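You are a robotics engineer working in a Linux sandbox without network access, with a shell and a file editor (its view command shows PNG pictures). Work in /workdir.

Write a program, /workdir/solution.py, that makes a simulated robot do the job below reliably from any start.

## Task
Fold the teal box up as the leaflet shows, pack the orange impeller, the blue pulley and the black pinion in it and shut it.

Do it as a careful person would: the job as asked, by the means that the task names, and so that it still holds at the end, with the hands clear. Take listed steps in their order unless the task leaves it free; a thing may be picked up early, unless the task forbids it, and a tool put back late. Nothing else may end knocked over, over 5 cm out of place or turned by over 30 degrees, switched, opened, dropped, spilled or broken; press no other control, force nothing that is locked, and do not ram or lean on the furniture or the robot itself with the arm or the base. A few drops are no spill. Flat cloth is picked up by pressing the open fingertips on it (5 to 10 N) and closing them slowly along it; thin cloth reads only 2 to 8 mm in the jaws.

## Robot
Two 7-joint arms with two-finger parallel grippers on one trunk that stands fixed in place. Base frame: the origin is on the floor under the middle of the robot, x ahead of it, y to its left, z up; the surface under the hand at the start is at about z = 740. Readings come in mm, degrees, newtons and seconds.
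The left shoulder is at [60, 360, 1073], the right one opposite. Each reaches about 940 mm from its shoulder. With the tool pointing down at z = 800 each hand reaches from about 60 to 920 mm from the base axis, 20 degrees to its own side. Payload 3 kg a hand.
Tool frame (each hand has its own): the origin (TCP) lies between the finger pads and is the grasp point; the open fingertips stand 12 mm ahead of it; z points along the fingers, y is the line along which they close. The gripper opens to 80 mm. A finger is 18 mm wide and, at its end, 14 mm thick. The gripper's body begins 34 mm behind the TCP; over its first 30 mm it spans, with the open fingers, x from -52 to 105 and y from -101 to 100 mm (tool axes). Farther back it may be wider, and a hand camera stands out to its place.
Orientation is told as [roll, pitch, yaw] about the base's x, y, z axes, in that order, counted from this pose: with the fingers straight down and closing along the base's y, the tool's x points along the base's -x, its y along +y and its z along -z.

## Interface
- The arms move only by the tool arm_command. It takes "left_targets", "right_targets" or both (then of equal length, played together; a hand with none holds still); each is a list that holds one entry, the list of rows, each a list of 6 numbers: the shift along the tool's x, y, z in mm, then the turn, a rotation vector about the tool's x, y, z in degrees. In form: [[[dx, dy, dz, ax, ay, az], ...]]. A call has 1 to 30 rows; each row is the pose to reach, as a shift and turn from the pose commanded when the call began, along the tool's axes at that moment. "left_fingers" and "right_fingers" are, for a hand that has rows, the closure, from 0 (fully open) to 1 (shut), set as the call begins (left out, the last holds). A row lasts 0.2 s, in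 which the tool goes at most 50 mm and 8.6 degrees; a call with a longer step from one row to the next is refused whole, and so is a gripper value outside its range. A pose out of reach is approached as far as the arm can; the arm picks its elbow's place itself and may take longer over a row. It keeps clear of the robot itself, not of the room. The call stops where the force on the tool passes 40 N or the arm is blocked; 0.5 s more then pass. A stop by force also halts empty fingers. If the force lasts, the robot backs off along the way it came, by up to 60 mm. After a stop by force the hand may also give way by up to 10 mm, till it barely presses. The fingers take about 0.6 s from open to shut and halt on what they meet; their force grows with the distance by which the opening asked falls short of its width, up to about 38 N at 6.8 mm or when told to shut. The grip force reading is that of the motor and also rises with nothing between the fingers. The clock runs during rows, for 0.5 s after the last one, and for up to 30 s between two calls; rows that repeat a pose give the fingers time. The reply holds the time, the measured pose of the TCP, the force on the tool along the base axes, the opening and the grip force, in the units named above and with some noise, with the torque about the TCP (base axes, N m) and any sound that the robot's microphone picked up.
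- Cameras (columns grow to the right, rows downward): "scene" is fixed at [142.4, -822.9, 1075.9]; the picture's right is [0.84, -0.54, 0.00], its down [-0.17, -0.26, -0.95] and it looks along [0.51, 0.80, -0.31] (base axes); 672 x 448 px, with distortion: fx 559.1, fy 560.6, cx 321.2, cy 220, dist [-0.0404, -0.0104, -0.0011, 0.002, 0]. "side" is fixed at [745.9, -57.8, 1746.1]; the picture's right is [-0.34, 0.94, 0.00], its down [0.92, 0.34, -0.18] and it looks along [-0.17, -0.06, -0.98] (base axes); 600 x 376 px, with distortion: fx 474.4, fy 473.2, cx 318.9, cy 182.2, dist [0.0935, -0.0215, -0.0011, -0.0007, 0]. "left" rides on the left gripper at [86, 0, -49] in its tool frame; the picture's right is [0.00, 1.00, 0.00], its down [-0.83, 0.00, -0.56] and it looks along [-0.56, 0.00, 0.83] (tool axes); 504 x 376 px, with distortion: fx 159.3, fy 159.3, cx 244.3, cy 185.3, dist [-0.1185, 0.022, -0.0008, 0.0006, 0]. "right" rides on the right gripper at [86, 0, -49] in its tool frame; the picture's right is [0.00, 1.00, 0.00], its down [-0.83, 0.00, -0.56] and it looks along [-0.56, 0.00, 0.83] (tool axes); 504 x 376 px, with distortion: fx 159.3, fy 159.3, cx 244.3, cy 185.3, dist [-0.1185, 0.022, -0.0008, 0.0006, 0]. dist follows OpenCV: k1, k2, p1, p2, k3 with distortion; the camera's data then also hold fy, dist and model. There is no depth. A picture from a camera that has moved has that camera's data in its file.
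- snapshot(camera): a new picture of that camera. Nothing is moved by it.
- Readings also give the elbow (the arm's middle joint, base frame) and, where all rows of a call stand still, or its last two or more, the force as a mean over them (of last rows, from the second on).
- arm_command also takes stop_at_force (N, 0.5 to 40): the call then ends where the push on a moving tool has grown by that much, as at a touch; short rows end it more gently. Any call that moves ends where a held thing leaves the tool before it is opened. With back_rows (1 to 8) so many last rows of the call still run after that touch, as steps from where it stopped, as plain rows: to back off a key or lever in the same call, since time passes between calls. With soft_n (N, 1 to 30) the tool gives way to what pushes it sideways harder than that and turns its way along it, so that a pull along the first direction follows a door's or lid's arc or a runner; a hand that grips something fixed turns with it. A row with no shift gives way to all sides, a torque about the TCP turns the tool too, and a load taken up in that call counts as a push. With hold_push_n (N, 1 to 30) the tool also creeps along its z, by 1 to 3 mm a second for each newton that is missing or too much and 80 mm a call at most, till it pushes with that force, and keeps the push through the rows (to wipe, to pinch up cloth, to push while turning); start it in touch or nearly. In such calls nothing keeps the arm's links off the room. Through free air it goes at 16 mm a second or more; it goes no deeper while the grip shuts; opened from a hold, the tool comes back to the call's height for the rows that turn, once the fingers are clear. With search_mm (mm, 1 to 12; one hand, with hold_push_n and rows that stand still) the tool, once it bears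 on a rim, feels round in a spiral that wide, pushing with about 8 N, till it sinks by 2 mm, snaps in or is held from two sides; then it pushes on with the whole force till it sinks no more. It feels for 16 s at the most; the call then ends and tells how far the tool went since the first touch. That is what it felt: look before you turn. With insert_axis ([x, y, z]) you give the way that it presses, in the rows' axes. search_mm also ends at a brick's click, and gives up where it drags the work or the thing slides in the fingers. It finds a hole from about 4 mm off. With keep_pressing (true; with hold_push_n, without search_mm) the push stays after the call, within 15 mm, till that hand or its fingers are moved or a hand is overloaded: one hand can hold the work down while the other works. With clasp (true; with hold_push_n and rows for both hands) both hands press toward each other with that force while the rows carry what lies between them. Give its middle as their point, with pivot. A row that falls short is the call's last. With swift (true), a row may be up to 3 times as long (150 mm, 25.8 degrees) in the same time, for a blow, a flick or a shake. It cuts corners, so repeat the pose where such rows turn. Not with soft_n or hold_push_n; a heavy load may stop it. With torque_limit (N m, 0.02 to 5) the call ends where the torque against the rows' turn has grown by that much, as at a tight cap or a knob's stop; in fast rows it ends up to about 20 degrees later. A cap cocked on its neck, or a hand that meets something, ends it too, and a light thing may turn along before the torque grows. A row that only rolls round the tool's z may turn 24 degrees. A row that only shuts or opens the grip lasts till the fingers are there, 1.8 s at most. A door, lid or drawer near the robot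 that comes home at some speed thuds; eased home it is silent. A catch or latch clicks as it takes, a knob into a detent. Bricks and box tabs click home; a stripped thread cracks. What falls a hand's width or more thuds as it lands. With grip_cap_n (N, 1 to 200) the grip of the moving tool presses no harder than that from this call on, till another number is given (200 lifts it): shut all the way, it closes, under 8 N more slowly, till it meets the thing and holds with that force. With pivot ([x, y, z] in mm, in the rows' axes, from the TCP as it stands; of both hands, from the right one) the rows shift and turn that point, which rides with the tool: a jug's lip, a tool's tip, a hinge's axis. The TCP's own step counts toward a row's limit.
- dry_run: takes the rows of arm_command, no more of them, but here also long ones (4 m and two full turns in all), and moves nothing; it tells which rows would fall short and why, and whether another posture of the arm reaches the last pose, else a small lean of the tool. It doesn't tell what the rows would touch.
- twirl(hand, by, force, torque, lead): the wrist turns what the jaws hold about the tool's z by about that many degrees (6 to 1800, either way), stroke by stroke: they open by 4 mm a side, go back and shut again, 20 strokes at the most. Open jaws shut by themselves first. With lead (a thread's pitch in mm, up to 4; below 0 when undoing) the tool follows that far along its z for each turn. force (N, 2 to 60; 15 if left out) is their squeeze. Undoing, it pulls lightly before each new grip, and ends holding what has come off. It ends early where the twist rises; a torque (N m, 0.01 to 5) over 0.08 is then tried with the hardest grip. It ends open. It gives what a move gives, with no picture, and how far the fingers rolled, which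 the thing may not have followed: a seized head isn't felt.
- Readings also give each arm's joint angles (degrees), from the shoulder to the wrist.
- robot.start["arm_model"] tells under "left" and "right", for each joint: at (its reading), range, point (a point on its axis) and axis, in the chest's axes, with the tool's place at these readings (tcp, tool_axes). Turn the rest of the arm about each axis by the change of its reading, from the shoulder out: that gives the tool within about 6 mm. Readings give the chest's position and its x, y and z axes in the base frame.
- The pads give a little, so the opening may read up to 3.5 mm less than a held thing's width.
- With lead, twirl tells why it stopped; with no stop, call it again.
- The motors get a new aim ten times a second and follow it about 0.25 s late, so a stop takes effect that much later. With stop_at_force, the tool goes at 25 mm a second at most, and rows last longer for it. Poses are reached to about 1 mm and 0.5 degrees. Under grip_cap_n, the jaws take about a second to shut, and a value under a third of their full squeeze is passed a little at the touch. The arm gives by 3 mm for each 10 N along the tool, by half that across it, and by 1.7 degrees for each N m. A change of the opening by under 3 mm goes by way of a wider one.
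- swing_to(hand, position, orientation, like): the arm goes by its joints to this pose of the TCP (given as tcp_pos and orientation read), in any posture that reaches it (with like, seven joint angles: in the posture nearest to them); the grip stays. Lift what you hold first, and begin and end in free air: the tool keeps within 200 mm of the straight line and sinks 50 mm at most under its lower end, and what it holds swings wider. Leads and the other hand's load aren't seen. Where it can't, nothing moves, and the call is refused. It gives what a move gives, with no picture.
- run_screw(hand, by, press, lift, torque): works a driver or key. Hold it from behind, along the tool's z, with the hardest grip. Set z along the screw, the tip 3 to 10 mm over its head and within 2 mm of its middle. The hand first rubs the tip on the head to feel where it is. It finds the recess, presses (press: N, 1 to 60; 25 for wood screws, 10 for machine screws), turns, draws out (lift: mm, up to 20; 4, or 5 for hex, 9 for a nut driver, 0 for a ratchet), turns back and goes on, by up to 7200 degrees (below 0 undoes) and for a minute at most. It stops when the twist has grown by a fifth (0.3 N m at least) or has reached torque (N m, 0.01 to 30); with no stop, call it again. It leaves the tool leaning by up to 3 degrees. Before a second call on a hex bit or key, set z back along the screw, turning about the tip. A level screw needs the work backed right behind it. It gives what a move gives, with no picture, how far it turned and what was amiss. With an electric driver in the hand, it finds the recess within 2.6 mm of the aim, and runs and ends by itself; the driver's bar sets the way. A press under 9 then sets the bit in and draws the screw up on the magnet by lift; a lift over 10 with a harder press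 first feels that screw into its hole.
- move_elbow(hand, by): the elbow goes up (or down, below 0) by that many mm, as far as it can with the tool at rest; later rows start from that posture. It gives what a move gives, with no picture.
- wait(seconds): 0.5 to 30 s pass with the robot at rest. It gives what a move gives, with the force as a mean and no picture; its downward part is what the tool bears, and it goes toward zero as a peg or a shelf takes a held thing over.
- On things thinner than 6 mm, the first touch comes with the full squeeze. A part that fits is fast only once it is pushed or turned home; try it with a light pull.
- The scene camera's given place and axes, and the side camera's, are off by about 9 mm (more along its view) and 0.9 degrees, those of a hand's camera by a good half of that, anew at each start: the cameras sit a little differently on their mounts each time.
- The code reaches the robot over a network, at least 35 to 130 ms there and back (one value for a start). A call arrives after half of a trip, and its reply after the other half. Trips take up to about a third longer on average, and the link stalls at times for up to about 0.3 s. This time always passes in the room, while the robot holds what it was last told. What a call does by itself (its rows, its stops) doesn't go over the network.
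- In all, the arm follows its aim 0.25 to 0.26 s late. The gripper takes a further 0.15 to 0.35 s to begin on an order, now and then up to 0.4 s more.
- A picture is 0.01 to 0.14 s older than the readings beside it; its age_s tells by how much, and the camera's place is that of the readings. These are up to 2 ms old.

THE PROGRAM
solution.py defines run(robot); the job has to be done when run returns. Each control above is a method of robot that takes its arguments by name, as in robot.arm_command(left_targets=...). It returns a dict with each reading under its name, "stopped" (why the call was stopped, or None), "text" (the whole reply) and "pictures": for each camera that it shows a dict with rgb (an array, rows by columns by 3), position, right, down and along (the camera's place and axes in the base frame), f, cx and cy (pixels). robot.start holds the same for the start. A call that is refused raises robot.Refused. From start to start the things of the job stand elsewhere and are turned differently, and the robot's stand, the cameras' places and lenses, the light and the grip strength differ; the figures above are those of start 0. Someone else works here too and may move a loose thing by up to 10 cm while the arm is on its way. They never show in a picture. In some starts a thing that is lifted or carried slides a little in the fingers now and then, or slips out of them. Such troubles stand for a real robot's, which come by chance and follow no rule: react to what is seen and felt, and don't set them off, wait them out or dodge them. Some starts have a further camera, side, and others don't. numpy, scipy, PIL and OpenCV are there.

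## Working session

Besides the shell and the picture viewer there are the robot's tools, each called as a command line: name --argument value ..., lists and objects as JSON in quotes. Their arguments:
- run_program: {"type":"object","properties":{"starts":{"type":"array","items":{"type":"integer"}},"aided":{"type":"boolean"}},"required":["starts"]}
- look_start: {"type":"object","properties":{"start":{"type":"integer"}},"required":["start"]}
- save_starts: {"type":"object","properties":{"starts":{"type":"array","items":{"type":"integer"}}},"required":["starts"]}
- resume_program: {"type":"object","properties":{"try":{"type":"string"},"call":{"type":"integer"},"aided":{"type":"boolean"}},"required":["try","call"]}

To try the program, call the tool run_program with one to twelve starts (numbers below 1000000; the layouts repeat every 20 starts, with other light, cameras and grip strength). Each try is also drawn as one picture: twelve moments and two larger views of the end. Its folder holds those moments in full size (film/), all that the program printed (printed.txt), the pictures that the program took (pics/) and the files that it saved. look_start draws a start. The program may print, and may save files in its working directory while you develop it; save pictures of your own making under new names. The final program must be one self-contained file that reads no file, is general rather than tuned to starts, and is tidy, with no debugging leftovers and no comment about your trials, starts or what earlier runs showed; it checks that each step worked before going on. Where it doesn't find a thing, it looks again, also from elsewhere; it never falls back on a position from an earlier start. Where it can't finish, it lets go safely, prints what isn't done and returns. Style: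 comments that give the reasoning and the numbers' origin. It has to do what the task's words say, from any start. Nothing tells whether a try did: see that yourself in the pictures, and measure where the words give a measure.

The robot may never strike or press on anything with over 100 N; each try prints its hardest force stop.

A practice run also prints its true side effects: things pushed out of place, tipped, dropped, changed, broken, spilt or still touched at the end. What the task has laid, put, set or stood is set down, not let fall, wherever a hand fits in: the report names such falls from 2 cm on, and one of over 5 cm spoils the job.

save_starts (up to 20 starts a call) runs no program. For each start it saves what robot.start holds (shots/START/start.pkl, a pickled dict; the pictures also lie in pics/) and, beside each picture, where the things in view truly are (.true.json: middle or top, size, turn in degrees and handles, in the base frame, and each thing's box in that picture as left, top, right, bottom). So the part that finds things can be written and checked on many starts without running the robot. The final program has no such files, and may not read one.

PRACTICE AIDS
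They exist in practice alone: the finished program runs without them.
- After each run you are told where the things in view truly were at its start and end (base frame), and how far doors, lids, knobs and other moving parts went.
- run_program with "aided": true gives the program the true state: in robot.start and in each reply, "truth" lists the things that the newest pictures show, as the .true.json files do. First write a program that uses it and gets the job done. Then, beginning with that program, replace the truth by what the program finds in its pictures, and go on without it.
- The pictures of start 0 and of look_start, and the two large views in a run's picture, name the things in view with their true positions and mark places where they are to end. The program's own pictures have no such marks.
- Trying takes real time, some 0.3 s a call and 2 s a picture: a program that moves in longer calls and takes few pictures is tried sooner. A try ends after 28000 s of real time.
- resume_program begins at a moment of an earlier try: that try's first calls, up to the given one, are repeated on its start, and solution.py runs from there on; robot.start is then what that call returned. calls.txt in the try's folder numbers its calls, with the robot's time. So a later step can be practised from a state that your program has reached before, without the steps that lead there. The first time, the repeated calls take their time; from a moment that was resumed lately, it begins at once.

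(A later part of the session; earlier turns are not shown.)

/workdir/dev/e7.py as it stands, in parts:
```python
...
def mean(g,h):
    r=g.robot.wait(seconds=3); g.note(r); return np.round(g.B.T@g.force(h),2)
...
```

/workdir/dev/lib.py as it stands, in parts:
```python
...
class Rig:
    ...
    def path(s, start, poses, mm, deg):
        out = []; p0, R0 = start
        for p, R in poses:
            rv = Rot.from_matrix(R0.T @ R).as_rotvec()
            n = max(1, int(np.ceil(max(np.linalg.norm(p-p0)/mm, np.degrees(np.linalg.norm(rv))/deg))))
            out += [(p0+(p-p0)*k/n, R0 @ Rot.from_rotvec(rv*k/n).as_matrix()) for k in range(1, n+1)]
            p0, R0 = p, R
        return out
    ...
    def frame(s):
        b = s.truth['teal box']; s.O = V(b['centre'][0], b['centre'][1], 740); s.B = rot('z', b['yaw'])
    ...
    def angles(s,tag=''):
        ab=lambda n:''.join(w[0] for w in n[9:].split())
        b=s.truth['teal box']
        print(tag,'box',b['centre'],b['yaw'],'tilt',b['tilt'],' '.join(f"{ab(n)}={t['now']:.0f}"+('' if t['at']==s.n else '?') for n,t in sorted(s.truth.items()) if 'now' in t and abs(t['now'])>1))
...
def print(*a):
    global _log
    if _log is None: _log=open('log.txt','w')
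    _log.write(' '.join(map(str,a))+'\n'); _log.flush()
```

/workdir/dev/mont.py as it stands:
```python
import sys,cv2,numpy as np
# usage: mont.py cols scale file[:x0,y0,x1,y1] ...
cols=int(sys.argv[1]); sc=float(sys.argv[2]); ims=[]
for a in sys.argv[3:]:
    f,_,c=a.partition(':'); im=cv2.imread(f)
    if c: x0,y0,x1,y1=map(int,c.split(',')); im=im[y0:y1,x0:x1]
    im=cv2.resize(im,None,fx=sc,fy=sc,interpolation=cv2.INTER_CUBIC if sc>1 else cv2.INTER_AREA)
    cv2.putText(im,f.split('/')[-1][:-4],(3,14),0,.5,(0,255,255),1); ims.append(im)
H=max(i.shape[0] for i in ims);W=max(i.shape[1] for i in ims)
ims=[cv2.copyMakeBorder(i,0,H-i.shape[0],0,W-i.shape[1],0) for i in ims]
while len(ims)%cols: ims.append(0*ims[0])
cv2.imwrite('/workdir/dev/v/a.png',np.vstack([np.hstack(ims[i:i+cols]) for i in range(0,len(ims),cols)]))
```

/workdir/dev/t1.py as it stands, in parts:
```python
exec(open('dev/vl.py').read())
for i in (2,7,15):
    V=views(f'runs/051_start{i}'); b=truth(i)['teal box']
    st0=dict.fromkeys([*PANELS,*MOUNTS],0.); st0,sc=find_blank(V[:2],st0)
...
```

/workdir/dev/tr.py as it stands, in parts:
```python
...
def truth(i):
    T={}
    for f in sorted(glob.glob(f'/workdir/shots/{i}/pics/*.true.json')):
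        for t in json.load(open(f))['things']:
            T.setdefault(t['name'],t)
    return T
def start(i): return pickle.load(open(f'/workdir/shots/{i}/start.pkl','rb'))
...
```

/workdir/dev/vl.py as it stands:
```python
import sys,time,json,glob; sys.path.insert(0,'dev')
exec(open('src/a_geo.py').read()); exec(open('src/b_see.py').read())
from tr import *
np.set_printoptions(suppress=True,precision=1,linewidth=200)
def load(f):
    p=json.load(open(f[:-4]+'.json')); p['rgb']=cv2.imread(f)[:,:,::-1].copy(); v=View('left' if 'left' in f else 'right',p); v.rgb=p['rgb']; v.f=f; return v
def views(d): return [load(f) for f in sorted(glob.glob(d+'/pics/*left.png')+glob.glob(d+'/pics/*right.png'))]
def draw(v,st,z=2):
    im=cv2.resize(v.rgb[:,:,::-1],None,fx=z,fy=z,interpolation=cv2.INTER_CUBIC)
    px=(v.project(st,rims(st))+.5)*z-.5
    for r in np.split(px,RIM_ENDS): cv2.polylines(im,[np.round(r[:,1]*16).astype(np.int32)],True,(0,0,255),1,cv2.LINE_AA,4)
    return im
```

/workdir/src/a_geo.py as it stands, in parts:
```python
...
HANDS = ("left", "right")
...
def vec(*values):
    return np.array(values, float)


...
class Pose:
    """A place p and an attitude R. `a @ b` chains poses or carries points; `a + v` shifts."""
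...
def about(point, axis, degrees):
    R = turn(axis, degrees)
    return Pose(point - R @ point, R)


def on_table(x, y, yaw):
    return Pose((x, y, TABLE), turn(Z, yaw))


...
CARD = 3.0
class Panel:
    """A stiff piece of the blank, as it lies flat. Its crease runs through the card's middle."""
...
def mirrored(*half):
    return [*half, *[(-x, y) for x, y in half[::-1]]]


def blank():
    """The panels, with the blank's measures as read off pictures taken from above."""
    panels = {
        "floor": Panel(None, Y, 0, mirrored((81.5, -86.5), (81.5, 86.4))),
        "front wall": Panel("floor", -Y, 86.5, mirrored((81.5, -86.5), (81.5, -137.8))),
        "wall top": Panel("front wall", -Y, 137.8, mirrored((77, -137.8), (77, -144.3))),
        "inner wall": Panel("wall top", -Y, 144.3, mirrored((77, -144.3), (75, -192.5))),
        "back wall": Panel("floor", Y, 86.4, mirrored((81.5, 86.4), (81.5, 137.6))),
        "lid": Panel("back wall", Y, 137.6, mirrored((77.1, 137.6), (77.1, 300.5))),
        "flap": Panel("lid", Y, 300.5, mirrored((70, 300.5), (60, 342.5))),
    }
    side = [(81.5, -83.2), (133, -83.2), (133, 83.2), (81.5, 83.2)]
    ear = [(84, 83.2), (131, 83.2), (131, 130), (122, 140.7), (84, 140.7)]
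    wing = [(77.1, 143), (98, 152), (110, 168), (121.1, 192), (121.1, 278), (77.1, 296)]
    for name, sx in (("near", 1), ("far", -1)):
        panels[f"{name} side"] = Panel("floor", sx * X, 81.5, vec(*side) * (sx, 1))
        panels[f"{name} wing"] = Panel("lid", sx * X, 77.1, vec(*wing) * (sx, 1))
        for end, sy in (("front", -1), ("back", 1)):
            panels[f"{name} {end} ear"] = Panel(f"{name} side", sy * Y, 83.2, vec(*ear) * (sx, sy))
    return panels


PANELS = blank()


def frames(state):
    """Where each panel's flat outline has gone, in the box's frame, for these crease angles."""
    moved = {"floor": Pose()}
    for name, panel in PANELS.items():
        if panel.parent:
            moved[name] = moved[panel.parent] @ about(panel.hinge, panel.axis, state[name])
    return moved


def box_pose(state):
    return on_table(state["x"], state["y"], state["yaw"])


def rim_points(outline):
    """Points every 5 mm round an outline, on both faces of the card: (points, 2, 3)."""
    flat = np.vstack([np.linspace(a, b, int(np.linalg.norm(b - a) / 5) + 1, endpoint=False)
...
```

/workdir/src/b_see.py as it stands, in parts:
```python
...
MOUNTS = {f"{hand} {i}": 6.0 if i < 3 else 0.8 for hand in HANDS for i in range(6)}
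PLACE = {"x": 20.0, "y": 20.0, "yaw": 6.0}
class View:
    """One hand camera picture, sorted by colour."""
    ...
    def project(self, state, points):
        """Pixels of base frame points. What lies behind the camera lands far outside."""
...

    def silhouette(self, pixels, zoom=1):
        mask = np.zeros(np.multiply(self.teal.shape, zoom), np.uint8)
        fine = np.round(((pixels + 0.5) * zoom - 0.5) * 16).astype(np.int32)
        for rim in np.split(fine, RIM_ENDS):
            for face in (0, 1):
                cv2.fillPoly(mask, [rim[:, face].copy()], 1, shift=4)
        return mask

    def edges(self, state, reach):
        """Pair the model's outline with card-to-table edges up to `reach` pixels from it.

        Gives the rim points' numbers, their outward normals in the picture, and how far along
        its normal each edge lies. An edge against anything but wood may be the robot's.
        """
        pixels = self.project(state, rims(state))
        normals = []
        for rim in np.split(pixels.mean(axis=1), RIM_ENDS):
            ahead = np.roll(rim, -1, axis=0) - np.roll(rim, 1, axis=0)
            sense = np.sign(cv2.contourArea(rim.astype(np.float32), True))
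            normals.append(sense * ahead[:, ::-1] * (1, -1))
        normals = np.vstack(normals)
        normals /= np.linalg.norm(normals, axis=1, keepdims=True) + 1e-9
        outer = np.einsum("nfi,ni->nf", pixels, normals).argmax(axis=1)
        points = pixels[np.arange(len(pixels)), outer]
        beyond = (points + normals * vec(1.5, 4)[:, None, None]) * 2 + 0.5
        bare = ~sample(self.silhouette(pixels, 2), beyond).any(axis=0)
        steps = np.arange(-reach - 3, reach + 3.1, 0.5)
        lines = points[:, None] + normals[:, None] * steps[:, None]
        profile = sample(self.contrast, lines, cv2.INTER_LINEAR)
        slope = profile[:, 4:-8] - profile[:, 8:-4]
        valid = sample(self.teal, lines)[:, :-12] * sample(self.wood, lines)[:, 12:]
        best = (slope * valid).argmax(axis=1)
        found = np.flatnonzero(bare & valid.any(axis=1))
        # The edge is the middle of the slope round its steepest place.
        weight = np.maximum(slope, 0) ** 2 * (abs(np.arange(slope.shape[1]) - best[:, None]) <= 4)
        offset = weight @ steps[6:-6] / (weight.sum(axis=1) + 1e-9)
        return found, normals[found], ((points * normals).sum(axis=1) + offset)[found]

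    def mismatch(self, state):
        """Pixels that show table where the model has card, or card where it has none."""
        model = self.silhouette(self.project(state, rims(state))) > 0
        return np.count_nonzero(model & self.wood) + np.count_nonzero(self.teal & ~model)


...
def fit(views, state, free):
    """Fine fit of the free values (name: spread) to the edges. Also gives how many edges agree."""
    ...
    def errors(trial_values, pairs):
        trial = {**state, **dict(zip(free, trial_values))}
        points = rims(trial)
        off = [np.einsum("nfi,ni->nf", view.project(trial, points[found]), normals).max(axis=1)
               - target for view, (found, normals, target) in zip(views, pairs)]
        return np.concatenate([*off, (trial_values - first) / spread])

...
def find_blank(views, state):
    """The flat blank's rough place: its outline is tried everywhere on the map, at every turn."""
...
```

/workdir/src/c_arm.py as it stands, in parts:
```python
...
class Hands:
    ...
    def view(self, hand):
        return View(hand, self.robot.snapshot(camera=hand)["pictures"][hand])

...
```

View /workdir/dev/v/a.png

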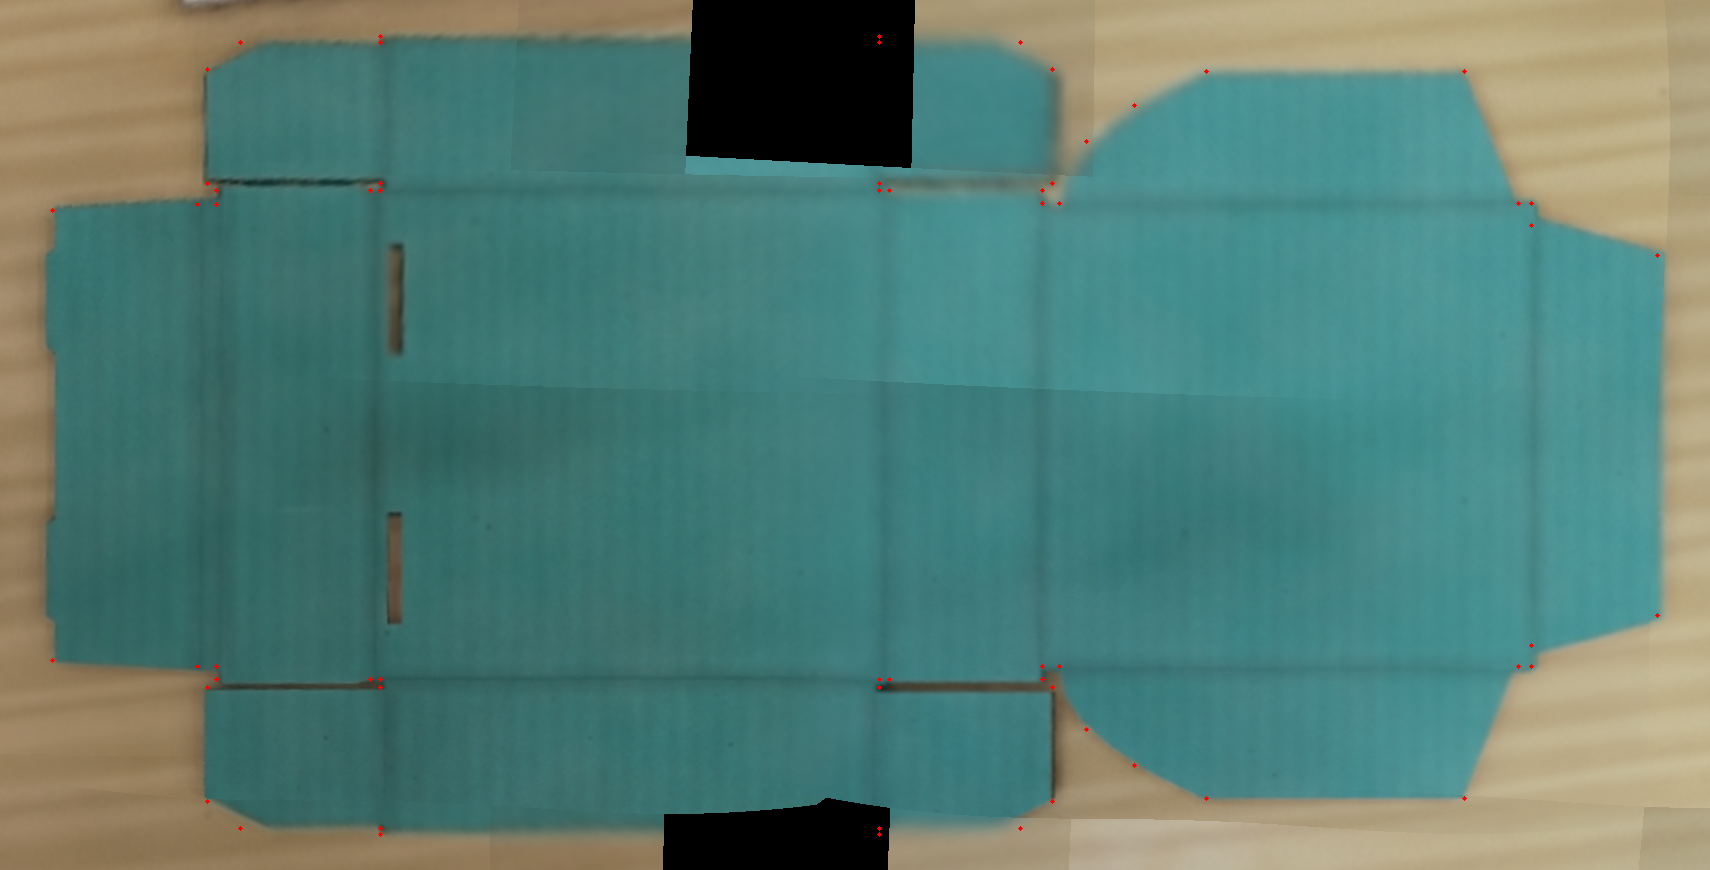

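```bash
cd /workdir; python - <<'E'
import re
s=open('src/a_geo.py').read()
a=s.index('def blank():'); 
s=s[:a]+'''def blank():
    """The panels, with the blank's measures as read off pictures taken from above."""
    tabs = (75.5, -191.7), (61, -191.7), (61, -194.7), (28, -194.7), (28, -191.7)
    panels = {
        "floor": Panel(None, Y, 0, mirrored((81.5, -86.5), (81.5, 86.4))),
        "front wall": Panel("floor", -Y, 86.5, mirrored((83, -86.5), (83, -137.8))),
        "wall top": Panel("front wall", -Y, 137.8, mirrored((78.2, -137.8), (78.2, -144.3))),
        "inner wall": Panel("wall top", -Y, 144.3, mirrored((78.2, -144.3), *tabs)),
        "back wall": Panel("floor", Y, 86.4, mirrored((81.5, 86.4), (81.5, 137.6))),
        "lid": Panel("back wall", Y, 137.6, mirrored((77.1, 137.6), (77.1, 300.5))),
        "flap": Panel("lid", Y, 300.5, mirrored((72.3, 300.5), (61.3, 343))),
    }
    side = (81.5, -83.2), (133, -83.2), (133, 83.2), (81.5, 83.2)
    ear = (84.8, 83.2), (131, 83.2), (131, 120), (121, 141), (84.8, 141)
    wing = (77.1, 143), (89, 147), (98, 154), (109.3, 169), (121.3, 193.7), (121.3, 278), (77.1, 293.5)
    for name, sx in (("near", 1), ("far", -1)):
        panels[f"{name} side"] = Panel("floor", sx * X, 81.5, vec(*side) * (sx, 1))
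        panels[f"{name} wing"] = Panel("lid", sx * X, 77.1, vec(*wing) * (sx, 1))
        for end, sy in (("front", -1), ("back", 1)):
            panels[f"{name} {end} ear"] = Panel(f"{name} side", sy * Y, 83.2, vec(*ear) * (sx, sy))
    return panels


PANELS = blank()


def frames(state):
    """Where each panel's flat outline has gone, in the box's frame, for these crease angles."""
    moved = {"floor": Pose()}
    for name, panel in PANELS.items():
        if panel.parent:
            moved[name] = moved[panel.parent] @ about(panel.hinge, panel.axis, state[name])
    return moved


def box_pose(state):
    return on_table(state["x"], state["y"], state["yaw"])


def rim_points(outline):
    """Points every 5 mm round an outline."""
    flat = np.vstack([np.linspace(a, b, int(np.linalg.norm(b - a) / 5) + 1, endpoint=False)
                      for a, b in zip(outline, np.roll(outline, -1, axis=0))])
    return np.c_[flat, np.zeros(len(flat))]


RIMS = {name: rim_points(panel.outline) for name, panel in PANELS.items()}
RIM_ENDS = np.cumsum([len(rim) for rim in RIMS.values()])[:-1]


def rims(state, eyes):
    """For each eye, all rim points in the base frame. The card's cut edge is dark, so the teal
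    ends at the rim of the face that is turned to the eye."""
    box = box_pose(state)
    placed = [(box @ moved, RIMS[name]) for name, moved in frames(state).items()]
    return [np.vstack([pose @ (rim + Z * CARD * ((eye - pose.p) @ pose.R[:, 2] > CARD / 2))
                       for pose, rim in placed]) for eye in eyes]
'''
open('src/a_geo.py','w').write(s)
s=open('src/b_see.py').read()
s=s.replace('''    def silhouette(self, pixels, zoom=1):
        mask = np.zeros(np.multiply(self.teal.shape, zoom), np.uint8)
        fine = np.round(((pixels + 0.5) * zoom - 0.5) * 16).astype(np.int32)
        for rim in np.split(fine, RIM_ENDS):
            for face in (0, 1):
                cv2.fillPoly(mask, [rim[:, face].copy()], 1, shift=4)
        return mask
''','''    def outline(self, state):
        return self.project(state, rims(state, [self.given.p])[0])

    def silhouette(self, pixels, zoom=1):
        mask = np.zeros(np.multiply(self.teal.shape, zoom), np.uint8)
        for rim in np.split(np.round(((pixels + 0.5) * zoom - 0.5) * 16).astype(np.int32), RIM_ENDS):
            cv2.fillPoly(mask, [rim], 1, shift=4)
        return mask
''')
s=s.replace('''        pixels = self.project(state, rims(state))
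        normals = []
        for rim in np.split(pixels.mean(axis=1), RIM_ENDS):''','''        points, normals = self.outline(state), []
        for rim in np.split(points, RIM_ENDS):''')
s=s.replace('''        outer = np.einsum("nfi,ni->nf", pixels, normals).argmax(axis=1)
        points = pixels[np.arange(len(pixels)), outer]
''','').replace('self.silhouette(pixels, 2), beyond','self.silhouette(points, 2), beyond').replace('self.silhouette(self.project(state, rims(state)))','self.silhouette(self.outline(state))')
s=s.replace('''        points = rims(trial)
        off = [np.einsum("nfi,ni->nf", view.project(trial, points[found]), normals).max(axis=1)
               - target for view, (found, normals, target) in zip(views, pairs)]''','''        off = [(view.project(trial, points[found]) * normals).sum(axis=1) - target
               for view, points, (found, normals, target)
               in zip(views, rims(trial, [view.given.p for view in views]), pairs)]''')
open('src/b_see.py','w').write(s)
s=open('dev/vl.py').read().replace("v.project(st,rims(st))","v.outline(st)").replace("r[:,1]*16","r*16"); open('dev/vl.py','w').write(s)
E
cat > dev/t2.py <<'E'
exec(open('dev/vl.py').read())
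# bundle adjustment: truth pose, free mounts, free normal offset per (mirror-merged) outline segment, pixel bias
seg=[];nrm=[];keys={}
for name,p in PANELS.items():
    o=p.outline; sense=np.sign(cv2.contourArea(o.astype(np.float32),True))
    for a,b in zip(o,np.roll(o,-1,0)):
        n=int(np.linalg.norm(b-a)/5)+1; d=(b-a)/np.linalg.norm(b-a); m=(a+b)/2
        k=(name.replace('near ','').replace('far ',''),abs(round(m[0],1)),round(m[1],1)); keys.setdefault(k,len(keys))
        seg+=[-1]+[keys[k]]*(n-1); nrm+=[[sense*d[1],-sense*d[0],0]]*n
seg=np.array(seg);nrm=np.array(nrm); D=[]
for i in (2,7,15):
    V=views(f'runs/051_start{i}'); b=truth(i)['teal box']
    st=dict.fromkeys([*PANELS,*MOUNTS],0.); st.update(x=b['centre'][0],y=b['centre'][1],yaw=b['yaw']); print(b['centre'],b['yaw'],b['size'])
    st,n=fit(V,st,MOUNTS); D.append((V,st,[v.edges(st,3) for v in V]))
K=len(keys)
def err(x):
    E=[x[:K]/3]
    for j,(V,st,pairs) in enumerate(D):
        s={**st,**dict(zip(MOUNTS,x[K+1+12*j:K+13+12*j]))}; P=rims(s,[V[0].given.p])[0]+(nrm*x[seg][:,None])@box_pose(s).R.T
        for v,(f,n,t) in zip(V,pairs):
            ok=seg[f]>=0; E.append(((v.project(s,P[f])*n).sum(1)-t+x[K])[ok])
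    return np.concatenate(E)
x0=np.r_[np.zeros(K+1),*[[st[k] for k in MOUNTS] for _,st,_ in D]]
r=least_squares(err,x0,loss='cauchy',f_scale=.5); print('rms',np.median(abs(err(x0))),np.median(abs(r.fun)),'bias',r.x[K]); print(r.x[K+1:].reshape(3,12))
cnt=np.bincount(np.concatenate([seg[f][seg[f]>=0] for _,_,p in D for f,_,_ in p]),minlength=K)
for k,j in keys.items():
    if cnt[j]>5: print(k,cnt[j],round(r.x[j],2))
E
python dev/t2.py
```

```text
[580.0, -120.0, 742.0] 170.0 [163.0, 173.0, 3.0]
[562.0, -63.0, 742.0] 176.0 [163.0, 173.0, 3.0]
[534.0, -124.0, 742.0] 174.0 [163.0, 173.0, 3.0]
rms 0.3870498933997055 0.19272513792782672 bias -0.13884389844639952
[[ -2.1   1.9  -3.8   0.5   0.4  -0.1   3.8   3.9  -2.5  -0.    0.1  -0.2]
 [  7.8   2.1 -13.1  -0.2  -0.8  -0.   -3.   -5.5   3.2  -0.2  -0.4  -0.4]
 [  0.3   6.2  -9.   -0.2   0.3   0.2  -1.4   7.    4.8  -0.4   0.   -0.1]]
('front wall', np.float64(0.0), np.float64(-137.8)) 27 2.2
('wall top', np.float64(78.2), np.float64(-141.0)) 48 0.65
('inner wall', np.float64(76.8), np.float64(-168.0)) 602 0.62
('inner wall', np.float64(68.2), np.float64(-191.7)) 139 1.5
('inner wall', np.float64(44.5), np.float64(-194.7)) 429 1.43
('inner wall', np.float64(0.0), np.float64(-191.7)) 387 1.49
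('back wall', np.float64(81.5), np.float64(112.0)) 102 -0.26
('lid', np.float64(77.1), np.float64(219.0)) 65 0.72
('lid', np.float64(0.0), np.float64(300.5)) 19 1.11
('flap', np.float64(66.8), np.float64(321.8)) 297 -0.54
('flap', np.float64(0.0), np.float64(343.0)) 385 0.47
('side', np.float64(133.0), np.float64(0.0)) 1798 -0.58
('side', np.float64(107.2), np.float64(83.2)) 6 1.22
('wing', np.float64(83.0), np.float64(145.0)) 20 -0.57
('wing', np.float64(93.5), np.float64(150.5)) 75 -0.95
('wing', np.float64(103.6), np.float64(161.5)) 172 -0.99
('wing', np.float64(115.3), np.float64(181.4)) 267 -0.64
('wing', np.float64(121.3), np.float64(235.8)) 812 -1.42
('wing', np.float64(99.2), np.float64(285.8)) 444 -0.04
('front ear', np.float64(131.0), np.float64(-101.6)) 406 -0.32
('front ear', np.float64(126.0), np.float64(-130.5)) 274 0.82
('front ear', np.float64(102.9), np.float64(-141.0)) 507 1.92
('back ear', np.float64(131.0), np.float64(101.6)) 331 -0.51
('back ear', np.float64(126.0), np.float64(130.5)) 222 0.05
('back ear', np.float64(102.9), np.float64(141.0)) 337 0.78
('back ear', np.float64(84.8), np.float64(112.1)) 98 0.25
```

```bash
cd /workdir; python - <<'E'
s=open('dev/t2.py').read()
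s=s.replace("x[K+1+12*j:K+13+12*j]))};","x[K+1+15*j:K+13+15*j]))}; d=x[K+13+15*j:K+16+15*j]; E.append(d/.5); s.update(x=s['x']+d[0],y=s['y']+d[1],yaw=s['yaw']+d[2]);").replace("[st[k] for k in MOUNTS] for","[st[k] for k in MOUNTS]+[0,0,0] for").replace("(3,12)","(3,15)").replace("k=(name.replace('near ','').replace('far ',''),abs(round(m[0],1)),round(m[1],1))","k=(name.replace('near ','').replace('far ','').replace('front ear','ear').replace('back ear','ear'),abs(float(round(m[0],1))),float(round(abs(m[1]) if 'ear' in name[4:] else m[1],1)))")
open('dev/t2.py','w').write(s)
E
python dev/t2.py
```

```text
[580.0, -120.0, 742.0] 170.0 [163.0, 173.0, 3.0]
[562.0, -63.0, 742.0] 176.0 [163.0, 173.0, 3.0]
[534.0, -124.0, 742.0] 174.0 [163.0, 173.0, 3.0]
rms 0.38670121675946234 0.13514637062513224 bias -0.30258538203469676
[[ -1.8   1.8  -3.7   0.5   0.5  -0.3   3.5   5.3  -1.6   0.1   0.2  -0.4   0.8   1.    0.3]
 [  7.6   1.7 -13.3  -0.1  -0.7  -0.2  -4.   -4.7   3.5  -0.1  -0.2  -0.5  -0.    0.7   0.3]
 [  0.    6.1  -9.1  -0.2   0.3   0.2  -2.3   7.3   5.   -0.3   0.1  -0.2  -0.    0.1   0.1]]
('front wall', 0.0, -137.8) 27 2.0
('wall top', 78.2, -141.0) 48 0.73
('inner wall', 76.8, -168.0) 602 0.65
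('inner wall', 68.2, -191.7) 139 1.36
('inner wall', 44.5, -194.7) 429 1.29
('inner wall', 0.0, -191.7) 387 1.34
('back wall', 81.5, 112.0) 102 0.08
('lid', 77.1, 219.0) 65 0.99
('lid', 0.0, 300.5) 19 2.31
('flap', 66.8, 321.8) 297 -0.05
('flap', 0.0, 343.0) 385 1.61
('side', 133.0, 0.0) 1798 -0.42
('side', 107.2, 83.2) 6 2.14
('wing', 83.0, 145.0) 20 -1.19
('wing', 93.5, 150.5) 75 -1.37
('wing', 103.6, 161.5) 172 -1.18
('wing', 115.3, 181.4) 267 -0.7
('wing', 121.3, 235.8) 812 -1.09
('wing', 99.2, 285.8) 444 0.81
('ear', 131.0, 101.6) 737 -0.27
('ear', 126.0, 130.5) 496 0.67
('ear', 102.9, 141.0) 844 1.81
('ear', 84.8, 112.1) 100 0.13
```

```bash
cd /workdir; for r in 032 033 034 035 036 042; do echo "== $r"; sed -n '/def shift/,$p' runs/${r}_start2/solution.py | tail -n +4 | grep -v '^class Arm\|^    def \(__init__\|fk\|ik\|swivel\)' | sed -n '/^def run/,$p' | cut -c1-260; done; echo; cat runs/035_start2/log.txt | cut -c1-170 | head -60
```

```text
== 032
def run(robot):
    g=Job(robot); g.locate()
    for hold,h,y in (('left','right',-55),('right','left',50)):
        g.pinch(hold,1,y); 
        if hold=='left': g.shift(hold,490,-110)
        g.locate()
        g.ear(h,1,86); g.locate(); g.ear(h,-1,g.ang('left side')); g.locate()
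        if hold=='left': g.letgo(hold); g.mv(hold,(V(0,-220,130),upright(-Y_)))
    print('FRONT',g.n-1)
    g.front('left','right'); g.letgo('right'); g.locate()
_run=run
def run(robot):
    try: _run(robot)
    except Abort: print('ABORT')
== 033
def run(robot):
    g=Job(robot); g.locate()
    for hold,h,y in (('right','left',68),):
        g.pinch(hold,1,y,ln=17); 
        g.locate()
        g.ear(h,1,86,False); g.locate(); g.ear(h,-1,g.ang('left side'),False); g.locate()
    print('FRONT',g.n-1)
    g.front('left','right'); g.letgo('right'); g.locate()
_run=run
def run(robot):
    try: _run(robot)
    except Abort: print('ABORT')
== 034
def run(robot):
    g=Job(robot); g.locate()
    for hold,h,y in (('left','right',-55),('right','left',62)):
        g.pinch(hold,1,y,deg=88,ln=17); 
        if hold=='left': g.shift(hold,490,-170)
        g.locate()
        g.ear(h,1,88,hold=='left'); g.locate(); g.ear(h,-1,g.ang('left side'),hold=='left'); g.locate()
        if hold=='left': g.letgo(hold); g.mv(hold,(V(0,-220,130),upright(-Y_)))
    print('FRONT',g.n-1)
    g.front('left','right'); g.letgo('right'); g.locate()
_run=run
def run(robot):
    try: _run(robot)
    except Abort: print('ABORT')
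== 035
def run(robot):
    g=Job(robot); g.locate()
    for hold,h,y in (('right','left',62),):
        g.pinch(hold,1,y,deg=88,ln=19); 
        g.locate()
        g.ear(h,1,88,hold=='left'); g.elbows(); g.locate(); g.ear(h,-1,g.ang('left side'),hold=='left'); g.locate()
    print('FRONT',g.n-1)
    g.front('left','right'); g.letgo('right'); g.locate()
_run=run
def run(robot):
    try: _run(robot)
    except Abort: print('ABORT')
== 036
def run(robot):
    g=Job(robot); g.locate(); h='left'; g.strict=False
    R=upright(X_); G=37; x=10
    E=lambda y,z:by_edge(R,(x,y,z),Y_,G)
    print(g.loc(h)[0]-E(-42,55)[0])
    for k in range(6):
        g.mv(h,[E(-42,52)]*2,mm=4); print('dn',g.F(h)); g.angles()
        g.mv(h,[E(-42,66)]*2,mm=7); g.angles()
    g.mv(h,E(-42,20),mm=4,stop_at_force=18); print(' dn',g.F(h),g.loc(h)[0]-E(-42,20)[0]); g.angles()
    if g.r['stopped']: return
    for gap,y in ((24,-78),(0,-83.2)):
        r=g.mv(h,[by_tips(R,(x,y,20))]*6,gap=gap); print(' sq',g.F(h),g.r[h+'_finger_gap'],r['text'][-300:]); g.angles()
    g.letgo(h,30); g.letgo('right'); g.locate()
_run=run
def run(robot):
    try: _run(robot)
    except Abort: print('ABORT')
== 042
def run(robot):
    g=Job(robot); g.locate(); h='left'
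    R=upright(X_); x=10
    def st(t):
        print(t,np.round(g.loc(h)[0],1),g.F(h),g.r[h+'_finger_gap'],[g.ang(n) for n in ('front wall','wall top','inner wall','left side','left front ear')],g.truth['teal box']['centre'])
    g.mv(h,[by_tips(R,(x,-76.2,14))]*3+[by_tips(R,(x,-76.2,6))]*2,gap=24,mm=4); st(24)
    g.mv(h,[by_tips(R,(x,-83.2,6))]*6,gap=0,mm=2); st(0)
    g.mv(h,[g.cm(h)]*3,grip_cap_n=6); st('cap')
    g.mv(h,by_tips(R,(x,-83.2,-3)),stop_at_force=25,mm=2); st('press')
    g.mv(h,[g.cm(h)]*4,grip_cap_n=200,gap=24); st('cap')
    if g.ang('wall top')<78: return
    g.letgo(h,30); st('open');  g.letgo('right'); g.locate(); st('end')
    g.mv('right',(V(0,220,150),upright(Y_)))
    g.travel('left',(V(0,-83.2,36),R),gap=40); g.mv('left',[g.cm('left')]*6,gap=0); g.shift('left',455,-40); g.letgo('left'); g.locate()
    print('WINGS',g.n-1)
    RL=upright(-Y_); RR=upright(Y_)
    g.press('left',lean(RL,-Y_,12),0,165); g.locate()
    g.peel('right',RR,V(77.1,266,1.5),X_,44); g.locate()
    g.peel('right',RR,V(-77.1,266,1.5),-X_,44); g.locate()
    g.up('right',100); g.mv('right',(V(0,380,120),RR)); g.off('left',(0,0,30))
    g.press('left',lean(RL,-Y_,12),0,190); g.locate()
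    g.peel('right',upright(X_),V(0,300.5,1.5),Y_,42); g.locate()
    g.up('right',100); g.mv('right',(V(0,380,120),RR)); g.off('left',(0,0,30))
    print('FOLD',g.n-1)
    g.press('left',lean(RL,-Y_,12),0,165,gap=20,n=18); g.locate()
    for sx,n in ((1,'right lid wing'),(-1,'left lid wing')):
        g.travel('right',(V(sx*160,262,30),lean(RR,Y_,15)),z=75)
        g.fold('right',lean(RR,Y_,15),V(sx*77.1,262,1.5),sx*X_,44,g.ang(n),178,m=9); g.locate()
    g.travel('right',(V(0,385,30),RR),z=75)
_run=run
def run(robot):
    try: _run(robot)
    except Abort: print('ABORT')

[2 yaw 179.9] box [489.0, -171.0, 742.0] -180.0 tilt 0 lbe=94 lfe=-12 ls=73 rbe=94 rfe=-18
pinch t=126.2 | r [81.7 61.8 38.3] F[-0.   0.5  1.2] g2.5
[5 yaw 179.7] box [491.0, -171.0, 741.0] 180.0 tilt 0 lbe=94 lfe=-12 ls=73? rbe=93 rfe=-18 rs=88
 ear right front ear 151.1 151.1 33.7 [-1.2 -0.7  0.4]
 box [491.0, -171.0, 742.0] 180.0 tilt 0 lbe=94 lfe=-12 ls=73? rbe=93 rfe=77 rs=88
 elb [241.3, 261.4, 1323.7] [214.1, -304.5, 1358.3]
[10 yaw 179.7] box [491.0, -171.0, 741.0] 180.0 tilt 0 lbe=94 lfe=-12 ls=73? rbe=93 rfe=77 rs=88
 ear left front ear 150.4 150.4 33.8 [1.  0.1 1.4]
 box [491.0, -171.0, 741.0] 180.0 tilt 0 lbe=94 lfe=76 ls=68 rbe=93 rfe=77 rs=88
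[15 yaw 179.8] box [491.0, -171.0, 742.0] 180.0 tilt 0 lbe=94 lfe=76 ls=68 rbe=93 rfe=77 rs=88
FRONT 14
 bite [ 0.7  0.1 -0.2] [-1.  -1.7 -0.3]
 box [490.0, -172.0, 751.0] 180.0 tilt 5 lbe=94 lfe=76 ls=68? rbe=93 rfe=77 rs=83
 down [0.6 3.  0.1] [-1.1 -5.1 -0.2] [ 2.6  7.1 15.8]
 box [490.0, -173.0, 741.0] 180.0 tilt 0 fw=4 iw=2 lbe=94 lfe=76 ls=68? rbe=93 rfe=77 rs=88 wt=2
 up [-0.3 -1.   2.4]
 box [490.0, -173.0, 741.0] 179.0 tilt 0 fw=78 iw=9 lbe=94 lfe=85 ls=68 rbe=93 rfe=88 rs=88 wt=21
 over [ 1.6 -7.1  7.3]
 box [490.0, -173.0, 741.0] 179.0 tilt 0 fw=91 iw=16 lbe=94 lfe=118 ls=84 rbe=93 rfe=90 rs=88 wt=70
   STOP stopped in row 5 (left hand): the force on the tool passed its limit at 50 N (the readings are from after the stop); the commanded call 22
ABORT
```

```bash
cd /workdir; python - <<'E'
s=open('src/a_geo.py').read()
for a,b in (("(75.5, -191.7), (61, -191.7), (61, -194.7), (28, -194.7), (28, -191.7)","(76, -193), (61, -193), (61, -196), (28, -196), (28, -193)"),("(83, -137.8)","(83, -139.3)"),("78.2","78.9"),("(77.1, 137.6), (77.1, 300.5)","(78, 137.6), (78, 302.3)"),("(61.3, 343)","(61, 344.6)"),
("(81.5, -83.2), (133, -83.2), (133, 83.2), (81.5, 83.2)","(81.5, -84.7), (132.6, -84.7), (132.6, 84.7), (81.5, 84.7)"),
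("(84.8, 83.2), (131, 83.2), (131, 120), (121, 141), (84.8, 141)","(84.8, 83.2), (130.7, 83.2), (130.7, 121.5), (121, 142.8), (84.8, 142.8)"),
("(77.1, 143), (89, 147), (98, 154), (109.3, 169), (121.3, 193.7), (121.3, 278), (77.1, 293.5)","(77.1, 144.5), (89, 148.3), (97, 155), (108.4, 169.6), (120.2, 193), (120.2, 279), (77.1, 294.5)")):
    assert a in s,a; s=s.replace(a,b)
open('src/a_geo.py','w').write(s)
s=open('src/b_see.py').read()
s=s.replace("""        # The edge is the middle of the slope round its steepest place.""","""        # The edge is the middle of the slope round its steepest place; the blur of the dark cut
        # edge takes 0.3 pixels off the card.""").replace("(weight.sum(axis=1) + 1e-9)\n","(weight.sum(axis=1) + 1e-9) + 0.3\n")
open('src/b_see.py','w').write(s)
E
cat > dev/t3.py <<'E'
exec(open('dev/vl.py').read())
for i in (2,7,15):
    V=views(f'runs/051_start{i}'); b=truth(i)['teal box']
    st0=dict.fromkeys([*PANELS,*MOUNTS],0.); st0,sc=find_blank(V[:2],st0)
    for name,idx in (('all',range(10)),('B1+C1',[2,3,6,7]),('B1+C2',[2,3,8,9]),('B1+B2+C1',range(2,8)),('S+B1+C1',[0,1,2,3,6,7])):
        t=time.time(); st,n=fit([V[k] for k in idx],st0,{**PLACE,**MOUNTS})
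        print(i,name.ljust(8),vec(st['x']-b['centre'][0],st['y']-b['centre'][1],(st['yaw']-b['yaw']+180)%360-180),n,vec(*[st[k] for k in MOUNTS]),round(time.time()-t,1))
for i in range(20):
    s=start(i); T=truth(i); st=dict.fromkeys(MOUNTS,0.); o=[]
    v=View('left',s['pictures']['left']); rgb=s['pictures']['left']['rgb'].astype(float); w=np.median(rgb[v.wood][:,1])
    for n in ('orange impeller','blue pulley','black pinion'):
        u=v.project(st,vec(*T[n]['centre'])).astype(int); p=rgb[max(u[1]-4,0):u[1]+5,max(u[0]-4,0):u[0]+5].reshape(-1,3)
        r,g,b=np.median(p,0); o.append(np.round([100*(r-g)/(r+g+6),100*(b-g)/(b+g+6),100*g/w]).astype(int).tolist())
    v=View('right',s['pictures']['right']); rgb=s['pictures']['right']['rgb'].astype(float); m=v.colour['pulley'].copy(); m[:,230:]=0; m[200:]=0
    if m.sum()>30: r,g,b=np.median(rgb[m],0); o.append(np.round([100*(r-g)/(r+g+6),100*(b-g)/(b+g+6),100*g/np.median(rgb[v.wood][:,1])]).astype(int).tolist())
    print(i,o)
E
python dev/t3.py
```

```text
2 all      [0.5 1.  0.4] 2524 [-2.3  1.4 -4.3  0.5  0.5 -0.3  3.6  5.1 -1.8  0.1  0.2 -0.4] 1.4
2 B1+C1    [0.5 1.2 0.3] 1029 [-1.4  1.9 -4.1  0.5  0.4 -0.2  3.3  4.6 -2.   0.   0.2 -0.4] 0.5
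2 B1+C2    [0.5 1.3 0.3] 1024 [-1.8  1.8 -4.1  0.6  0.5 -0.2  3.6  4.8 -1.9  0.1  0.2 -0.4] 0.5
2 B1+B2+C1 [0.4 0.9 0.3] 1562 [-2.2  1.1 -4.4  0.4  0.5 -0.3  3.5  4.4 -2.2  0.   0.2 -0.4] 0.7
2 S+B1+C1  [0.6 1.1 0.4] 1624 [-1.7  1.7 -4.2  0.5  0.5 -0.3  3.7  5.3 -2.   0.1  0.1 -0.4] 0.7
7 all      [0.1 0.7 0.3] 2361 [  7.9   1.2 -13.1  -0.2  -0.7  -0.2  -3.8  -4.8   3.3  -0.1  -0.2  -0.5] 1.0
7 B1+C1    [0.1 1.  0.3] 1051 [  7.9   1.6 -13.3  -0.2  -0.7  -0.1  -3.1  -5.    3.2  -0.2  -0.3  -0.5] 0.5
7 B1+C2    [0.2 1.1 0.3] 1077 [  8.3   1.4 -13.   -0.2  -0.8  -0.1  -3.2  -5.1   3.5  -0.2  -0.3  -0.5] 0.5
7 B1+B2+C1 [0.  0.7 0.3] 1511 [  7.9   1.5 -13.1  -0.2  -0.7  -0.1  -3.7  -4.8   3.3  -0.1  -0.2  -0.5] 0.7
7 S+B1+C1  [-0.   0.8  0.3] 1491 [  7.9   1.1 -13.2  -0.2  -0.7  -0.1  -3.5  -4.8   3.2  -0.1  -0.2  -0.5] 0.6
15 all      [0.1 0.  0.1] 2493 [ 0.3  5.9 -9.  -0.2  0.3  0.2 -2.3  7.2  4.9 -0.4  0.1 -0.2] 1.0
15 B1+C1    [-0.   0.1  0.2] 1031 [-0.1  6.  -9.2 -0.2  0.3  0.2 -2.1  7.4  4.9 -0.4  0.1 -0.3] 0.4
15 B1+C2    [0.1 0.2 0.1] 1036 [ 0.   5.8 -9.2 -0.2  0.3  0.2 -1.9  7.   5.1 -0.4  0.1 -0.3] 0.5
15 B1+B2+C1 [ 0.  -0.   0.1] 1521 [ 0.   6.2 -8.9 -0.2  0.3  0.2 -2.7  7.4  5.  -0.4  0.2 -0.2] 0.6
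15 S+B1+C1  [0.  0.1 0.1] 1623 [ 0.3  6.1 -9.1 -0.2  0.3  0.2 -2.2  7.4  4.8 -0.4  0.1 -0.2] 0.6
0 [[28, -25, 74], [-15, 20, 82], [-1, 4, 56], [-15, 22, 52]]
1 [[38, -48, 46], [-16, 24, 63], [1, 4, 43], [-10, 22, 36]]
2 [[26, -20, 71], [-20, 21, 73], [1, 1, 58], [-14, 21, 46]]
3 [[29, -29, 64], [-17, 20, 75], [-1, 1, 50], [-16, 22, 55]]
4 [[39, -35, 34], [-7, 13, 82], [-1, 2, 63], [-13, 21, 42]]
5 [[37, -51, 50], [-11, 18, 67], [1, 0, 47], [-10, 18, 38]]
6 [[36, -46, 53], [-22, 24, 48], [2, -1, 66], [-14, 22, 46]]
7 [[30, -36, 54], [-18, 24, 74], [0, 5, 47], [-11, 25, 40]]
8 [[29, -23, 69], [-21, 24, 62], [0, 1, 46], [-13, 19, 41]]
9 [[31, -29, 56], [-26, 26, 65], [-1, 3, 49], [-15, 22, 50]]
10 [[35, -38, 54], [-21, 24, 80], [0, 1, 52], [-12, 21, 38]]
11 [[31, -34, 106], [-20, 22, 127], [0, 1, 130], [-15, 21, 52]]
12 [[30, -24, 58], [-22, 24, 58], [-1, 1, 57]]
13 [[23, -35, 71], [-19, 22, 74], [-2, 0, 50], [-13, 19, 38]]
14 [[33, -35, 51], [-23, 22, 63], [2, -1, 52], [-12, 19, 46]]
15 [[31, -28, 63], [-20, 22, 62], [3, -2, 43], [-9, 18, 43]]
16 [[31, -39, 68], [-23, 22, 75], [2, 0, 53], [-11, 20, 46]]
17 [[35, -34, 53], [-18, 24, 71], [-1, 6, 48], [-13, 24, 47]]
18 [[34, -34, 43], [-17, 22, 73], [-1, 2, 46], [-10, 20, 39]]
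19 [[25, -15, 76], [-20, 26, 70], [1, 6, 44], [-15, 25, 37]]
```

save_starts --starts '[20,21,22,23,24,25,26,27,28,29,30,31,32,33,34,35,36,37,38,39]'

```text
shots/20: start.pkl, pics/000_scene.true.json, pics/000_right.true.json, pics/000_left.true.json, pics/000_side.true.json
shots/21: start.pkl, pics/000_scene.true.json, pics/000_right.true.json, pics/000_left.true.json, pics/000_side.true.json
shots/22: start.pkl, pics/000_scene.true.json, pics/000_right.true.json, pics/000_left.true.json, pics/000_side.true.json
shots/23: start.pkl, pics/000_scene.true.json, pics/000_right.true.json, pics/000_left.true.json, pics/000_side.true.json
shots/24: start.pkl, pics/000_scene.true.json, pics/000_right.true.json, pics/000_left.true.json, pics/000_side.true.json
shots/25: start.pkl, pics/000_scene.true.json, pics/000_right.true.json, pics/000_left.true.json, pics/000_side.true.json
shots/26: start.pkl, pics/000_scene.true.json, pics/000_right.true.json, pics/000_left.true.json, pics/000_side.true.json
shots/27: start.pkl, pics/000_scene.true.json, pics/000_right.true.json, pics/000_left.true.json, pics/000_side.true.json
shots/28: start.pkl, pics/000_scene.true.json, pics/000_right.true.json, pics/000_left.true.json, pics/000_side.true.json
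shots/29: start.pkl, pics/000_scene.true.json, pics/000_right.true.json, pics/000_left.true.json, pics/000_side.true.json
shots/30: start.pkl, pics/000_scene.true.json, pics/000_right.true.json, pics/000_left.true.json, pics/000_side.true.json
shots/31: start.pkl, pics/000_scene.true.json, pics/000_right.true.json, pics/000_left.true.json, pics/000_side.true.json
shots/32: start.pkl, pics/000_scene.true.json, pics/000_right.true.json, pics/000_left.true.json, pics/000_side.true.json
shots/33: start.pkl, pics/000_scene.true.json, pics/000_right.true.json, pics/000_left.true.json, pics/000_side.true.json
shots/34: start.pkl, pics/000_scene.true.json, pics/000_right.true.json, pics/000_left.true.json, pics/000_side.true.json
shots/35: start.pkl, pics/000_scene.true.json, pics/000_right.true.json, pics/000_left.true.json, pics/000_side.true.json
shots/36: start.pkl, pics/000_scene.true.json, pics/000_right.true.json, pics/000_left.true.json, pics/000_side.true.json
shots/37: start.pkl, pics/000_scene.true.json, pics/000_right.true.json, pics/000_left.true.json, pics/000_side.true.json
shots/38: start.pkl, pics/000_scene.true.json, pics/000_right.true.json, pics/000_left.true.json, pics/000_side.true.json
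shots/39: start.pkl, pics/000_scene.true.json, pics/000_right.true.json, pics/000_left.true.json, pics/000_side.true.json
```

save_starts --starts '[40,41,42,43,44,45,46,47,48,49,50,51,52,53,54,55,56,57,58,59]'

```text
shots/40: start.pkl, pics/000_scene.true.json, pics/000_right.true.json, pics/000_left.true.json, pics/000_side.true.json
shots/41: start.pkl, pics/000_scene.true.json, pics/000_right.true.json, pics/000_left.true.json, pics/000_side.true.json
shots/42: start.pkl, pics/000_scene.true.json, pics/000_right.true.json, pics/000_left.true.json, pics/000_side.true.json
shots/43: start.pkl, pics/000_scene.true.json, pics/000_right.true.json, pics/000_left.true.json, pics/000_side.true.json
shots/44: start.pkl, pics/000_scene.true.json, pics/000_right.true.json, pics/000_left.true.json, pics/000_side.true.json
shots/45: start.pkl, pics/000_scene.true.json, pics/000_right.true.json, pics/000_left.true.json, pics/000_side.true.json
shots/46: start.pkl, pics/000_scene.true.json, pics/000_right.true.json, pics/000_left.true.json, pics/000_side.true.json
shots/47: start.pkl, pics/000_scene.true.json, pics/000_right.true.json, pics/000_left.true.json, pics/000_side.true.json
shots/48: start.pkl, pics/000_scene.true.json, pics/000_right.true.json, pics/000_left.true.json, pics/000_side.true.json
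shots/49: start.pkl, pics/000_scene.true.json, pics/000_right.true.json, pics/000_left.true.json, pics/000_side.true.json
shots/50: start.pkl, pics/000_scene.true.json, pics/000_right.true.json, pics/000_left.true.json, pics/000_side.true.json
shots/51: start.pkl, pics/000_scene.true.json, pics/000_right.true.json, pics/000_left.true.json, pics/000_side.true.json
shots/52: start.pkl, pics/000_scene.true.json, pics/000_right.true.json, pics/000_left.true.json, pics/000_side.true.json
shots/53: start.pkl, pics/000_scene.true.json, pics/000_right.true.json, pics/000_left.true.json, pics/000_side.true.json
shots/54: start.pkl, pics/000_scene.true.json, pics/000_right.true.json, pics/000_left.true.json, pics/000_side.true.json
shots/55: start.pkl, pics/000_scene.true.json, pics/000_right.true.json, pics/000_left.true.json, pics/000_side.true.json
shots/56: start.pkl, pics/000_scene.true.json, pics/000_right.true.json, pics/000_left.true.json, pics/000_side.true.json
shots/57: start.pkl, pics/000_scene.true.json, pics/000_right.true.json, pics/000_left.true.json, pics/000_side.true.json
shots/58: start.pkl, pics/000_scene.true.json, pics/000_right.true.json, pics/000_left.true.json, pics/000_side.true.json
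shots/59: start.pkl, pics/000_scene.true.json, pics/000_right.true.json, pics/000_left.true.json, pics/000_side.true.json
```

```bash
cd /workdir
cat > dev/t4.py <<'E'
exec(open('dev/vl.py').read())
W=[];Tl=[];R=[]
for i in range(60):
    s=start(i); T=truth(i); b=T['teal box']
    for h in HANDS:
        st=dict.fromkeys([*PANELS,*MOUNTS],0.); st.update(x=b['centre'][0],y=b['centre'][1],yaw=b['yaw'])
        v=View(h,s['pictures'][h]); rgb=cv2.GaussianBlur(s['pictures'][h]['rgb'].astype(np.float32),(0,0),.7); r,g,bb=cv2.split(rgb); ch=np.dstack([(r-g)/(r+g+6),(bb-g)/(bb+g+6),g/100])*100
        m=v.silhouette(v.outline(st)); top=np.arange(376)[:,None]<200
        inn=(cv2.erode(m,np.ones((15,15)))>0)&top; ring=(cv2.dilate(m,np.ones((31,31)))>0)&(cv2.dilate(m,np.ones((19,19)))==0)&top
        if inn.sum()<100: continue
        R.append([i,h=='left',*np.median(ch[inn],0),*np.median(ch[ring],0),v.teal[inn].mean()*100,v.wood[ring].mean()*100])
R=np.array(R); print(np.percentile(R,[0,5,50,95,100],axis=0)); print(R[np.argsort(R[:,-1])[:6]]); print(R[np.argsort(R[:,-2])[:3]])
E
python dev/t4.py; python - <<'E'
import sys; sys.path.insert(0,'/workdir/dev')
from tr import *
for i in (2,22,42,15,35,55): T=truth(i); s=start(i); print(i,T['teal box']['centre'],T['teal box']['yaw'],T['blue pulley']['centre'],s['left_tcp_pos'],s['chest position'])
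E
python dev/mont.py 4 0.8 shots/11/pics/000_left.png shots/11/pics/000_right.png shots/4/pics/000_left.png shots/4/pics/000_right.png shots/15/pics/000_left.png shots/15/pics/000_right.png shots/35/pics/000_left.png shots/5/pics/000_left.png
```

```text
[[  0.    0.  -38.4  -3.7  49.7   0.2 -17.8  56.6  93.7  69.8]
 [  3.    0.  -33.7  -2.7  90.1   6.2 -17.2 101.5  97.4  81.7]
 [ 29.5   0.5 -31.1  -0.4 110.7   8.1 -14.3 125.6  99.4  96.7]
 [ 56.    1.  -28.7   2.1 140.   10.4 -10.6 153.7  99.8 100. ]
 [ 59.    1.  -27.6   4.7 167.2  11.5  -8.5 164.5 100.  100. ]]
[[ 52.    1.  -38.4   4.7 120.5   0.2  -8.5 140.9 100.   69.8]
 [ 19.    0.  -33.9   4.3 107.8   6.3  -9.5 109.1  99.6  70.5]
 [ 50.    1.  -29.7  -0.5 123.4   8.4 -13.4 132.9  94.2  71.9]
 [ 22.    0.  -30.8  -1.5 127.2   5.9 -13.6 145.6  99.4  75. ]
 [ 10.    0.  -33.   -0.1  98.6   7.3 -13.7 124.4  98.   79.5]
 [ 44.    0.  -30.8   2.  157.6   6.4 -10.6 152.8  99.6  81. ]]
[[ 10.    1.  -32.1   0.   94.4   8.5 -14.4 114.7  93.7  94. ]
 [ 44.    1.  -30.9   1.8 127.    7.3 -11.2 145.2  93.9 100. ]
 [ 50.    1.  -29.7  -0.5 123.4   8.4 -13.4 132.9  94.2  71.9]]
2 [580.0, -120.0, 742.0] 170.0 [633.0, 243.0, 753.0] [526.1, 197.0, 1032.7] [-0.1, 0.2, 1073.2]
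22 [580.0, -120.0, 742.0] 170.0 [633.0, 244.0, 753.0] [495.1, 183.6, 1001.5] [-0.0, -0.1, 1073.1]
42 [580.0, -120.0, 742.0] 170.0 [633.0, 244.0, 753.0] [577.4, 283.8, 980.5] [0.0, 0.2, 1073.1]
15 [534.0, -124.0, 742.0] 174.0 [701.0, 48.0, 753.0] [501.5, 225.2, 1057.6] [-0.1, 0.1, 1073.0]
35 [534.0, -124.0, 742.0] 174.0 [701.0, 48.0, 753.0] [503.8, 163.6, 1034.2] [0.1, -0.3, 1072.8]
55 [534.0, -124.0, 742.0] 174.0 [701.0, 48.0, 753.0] [556.8, 141.7, 1034.4] [-0.0, 0.1, 1073.0]
```

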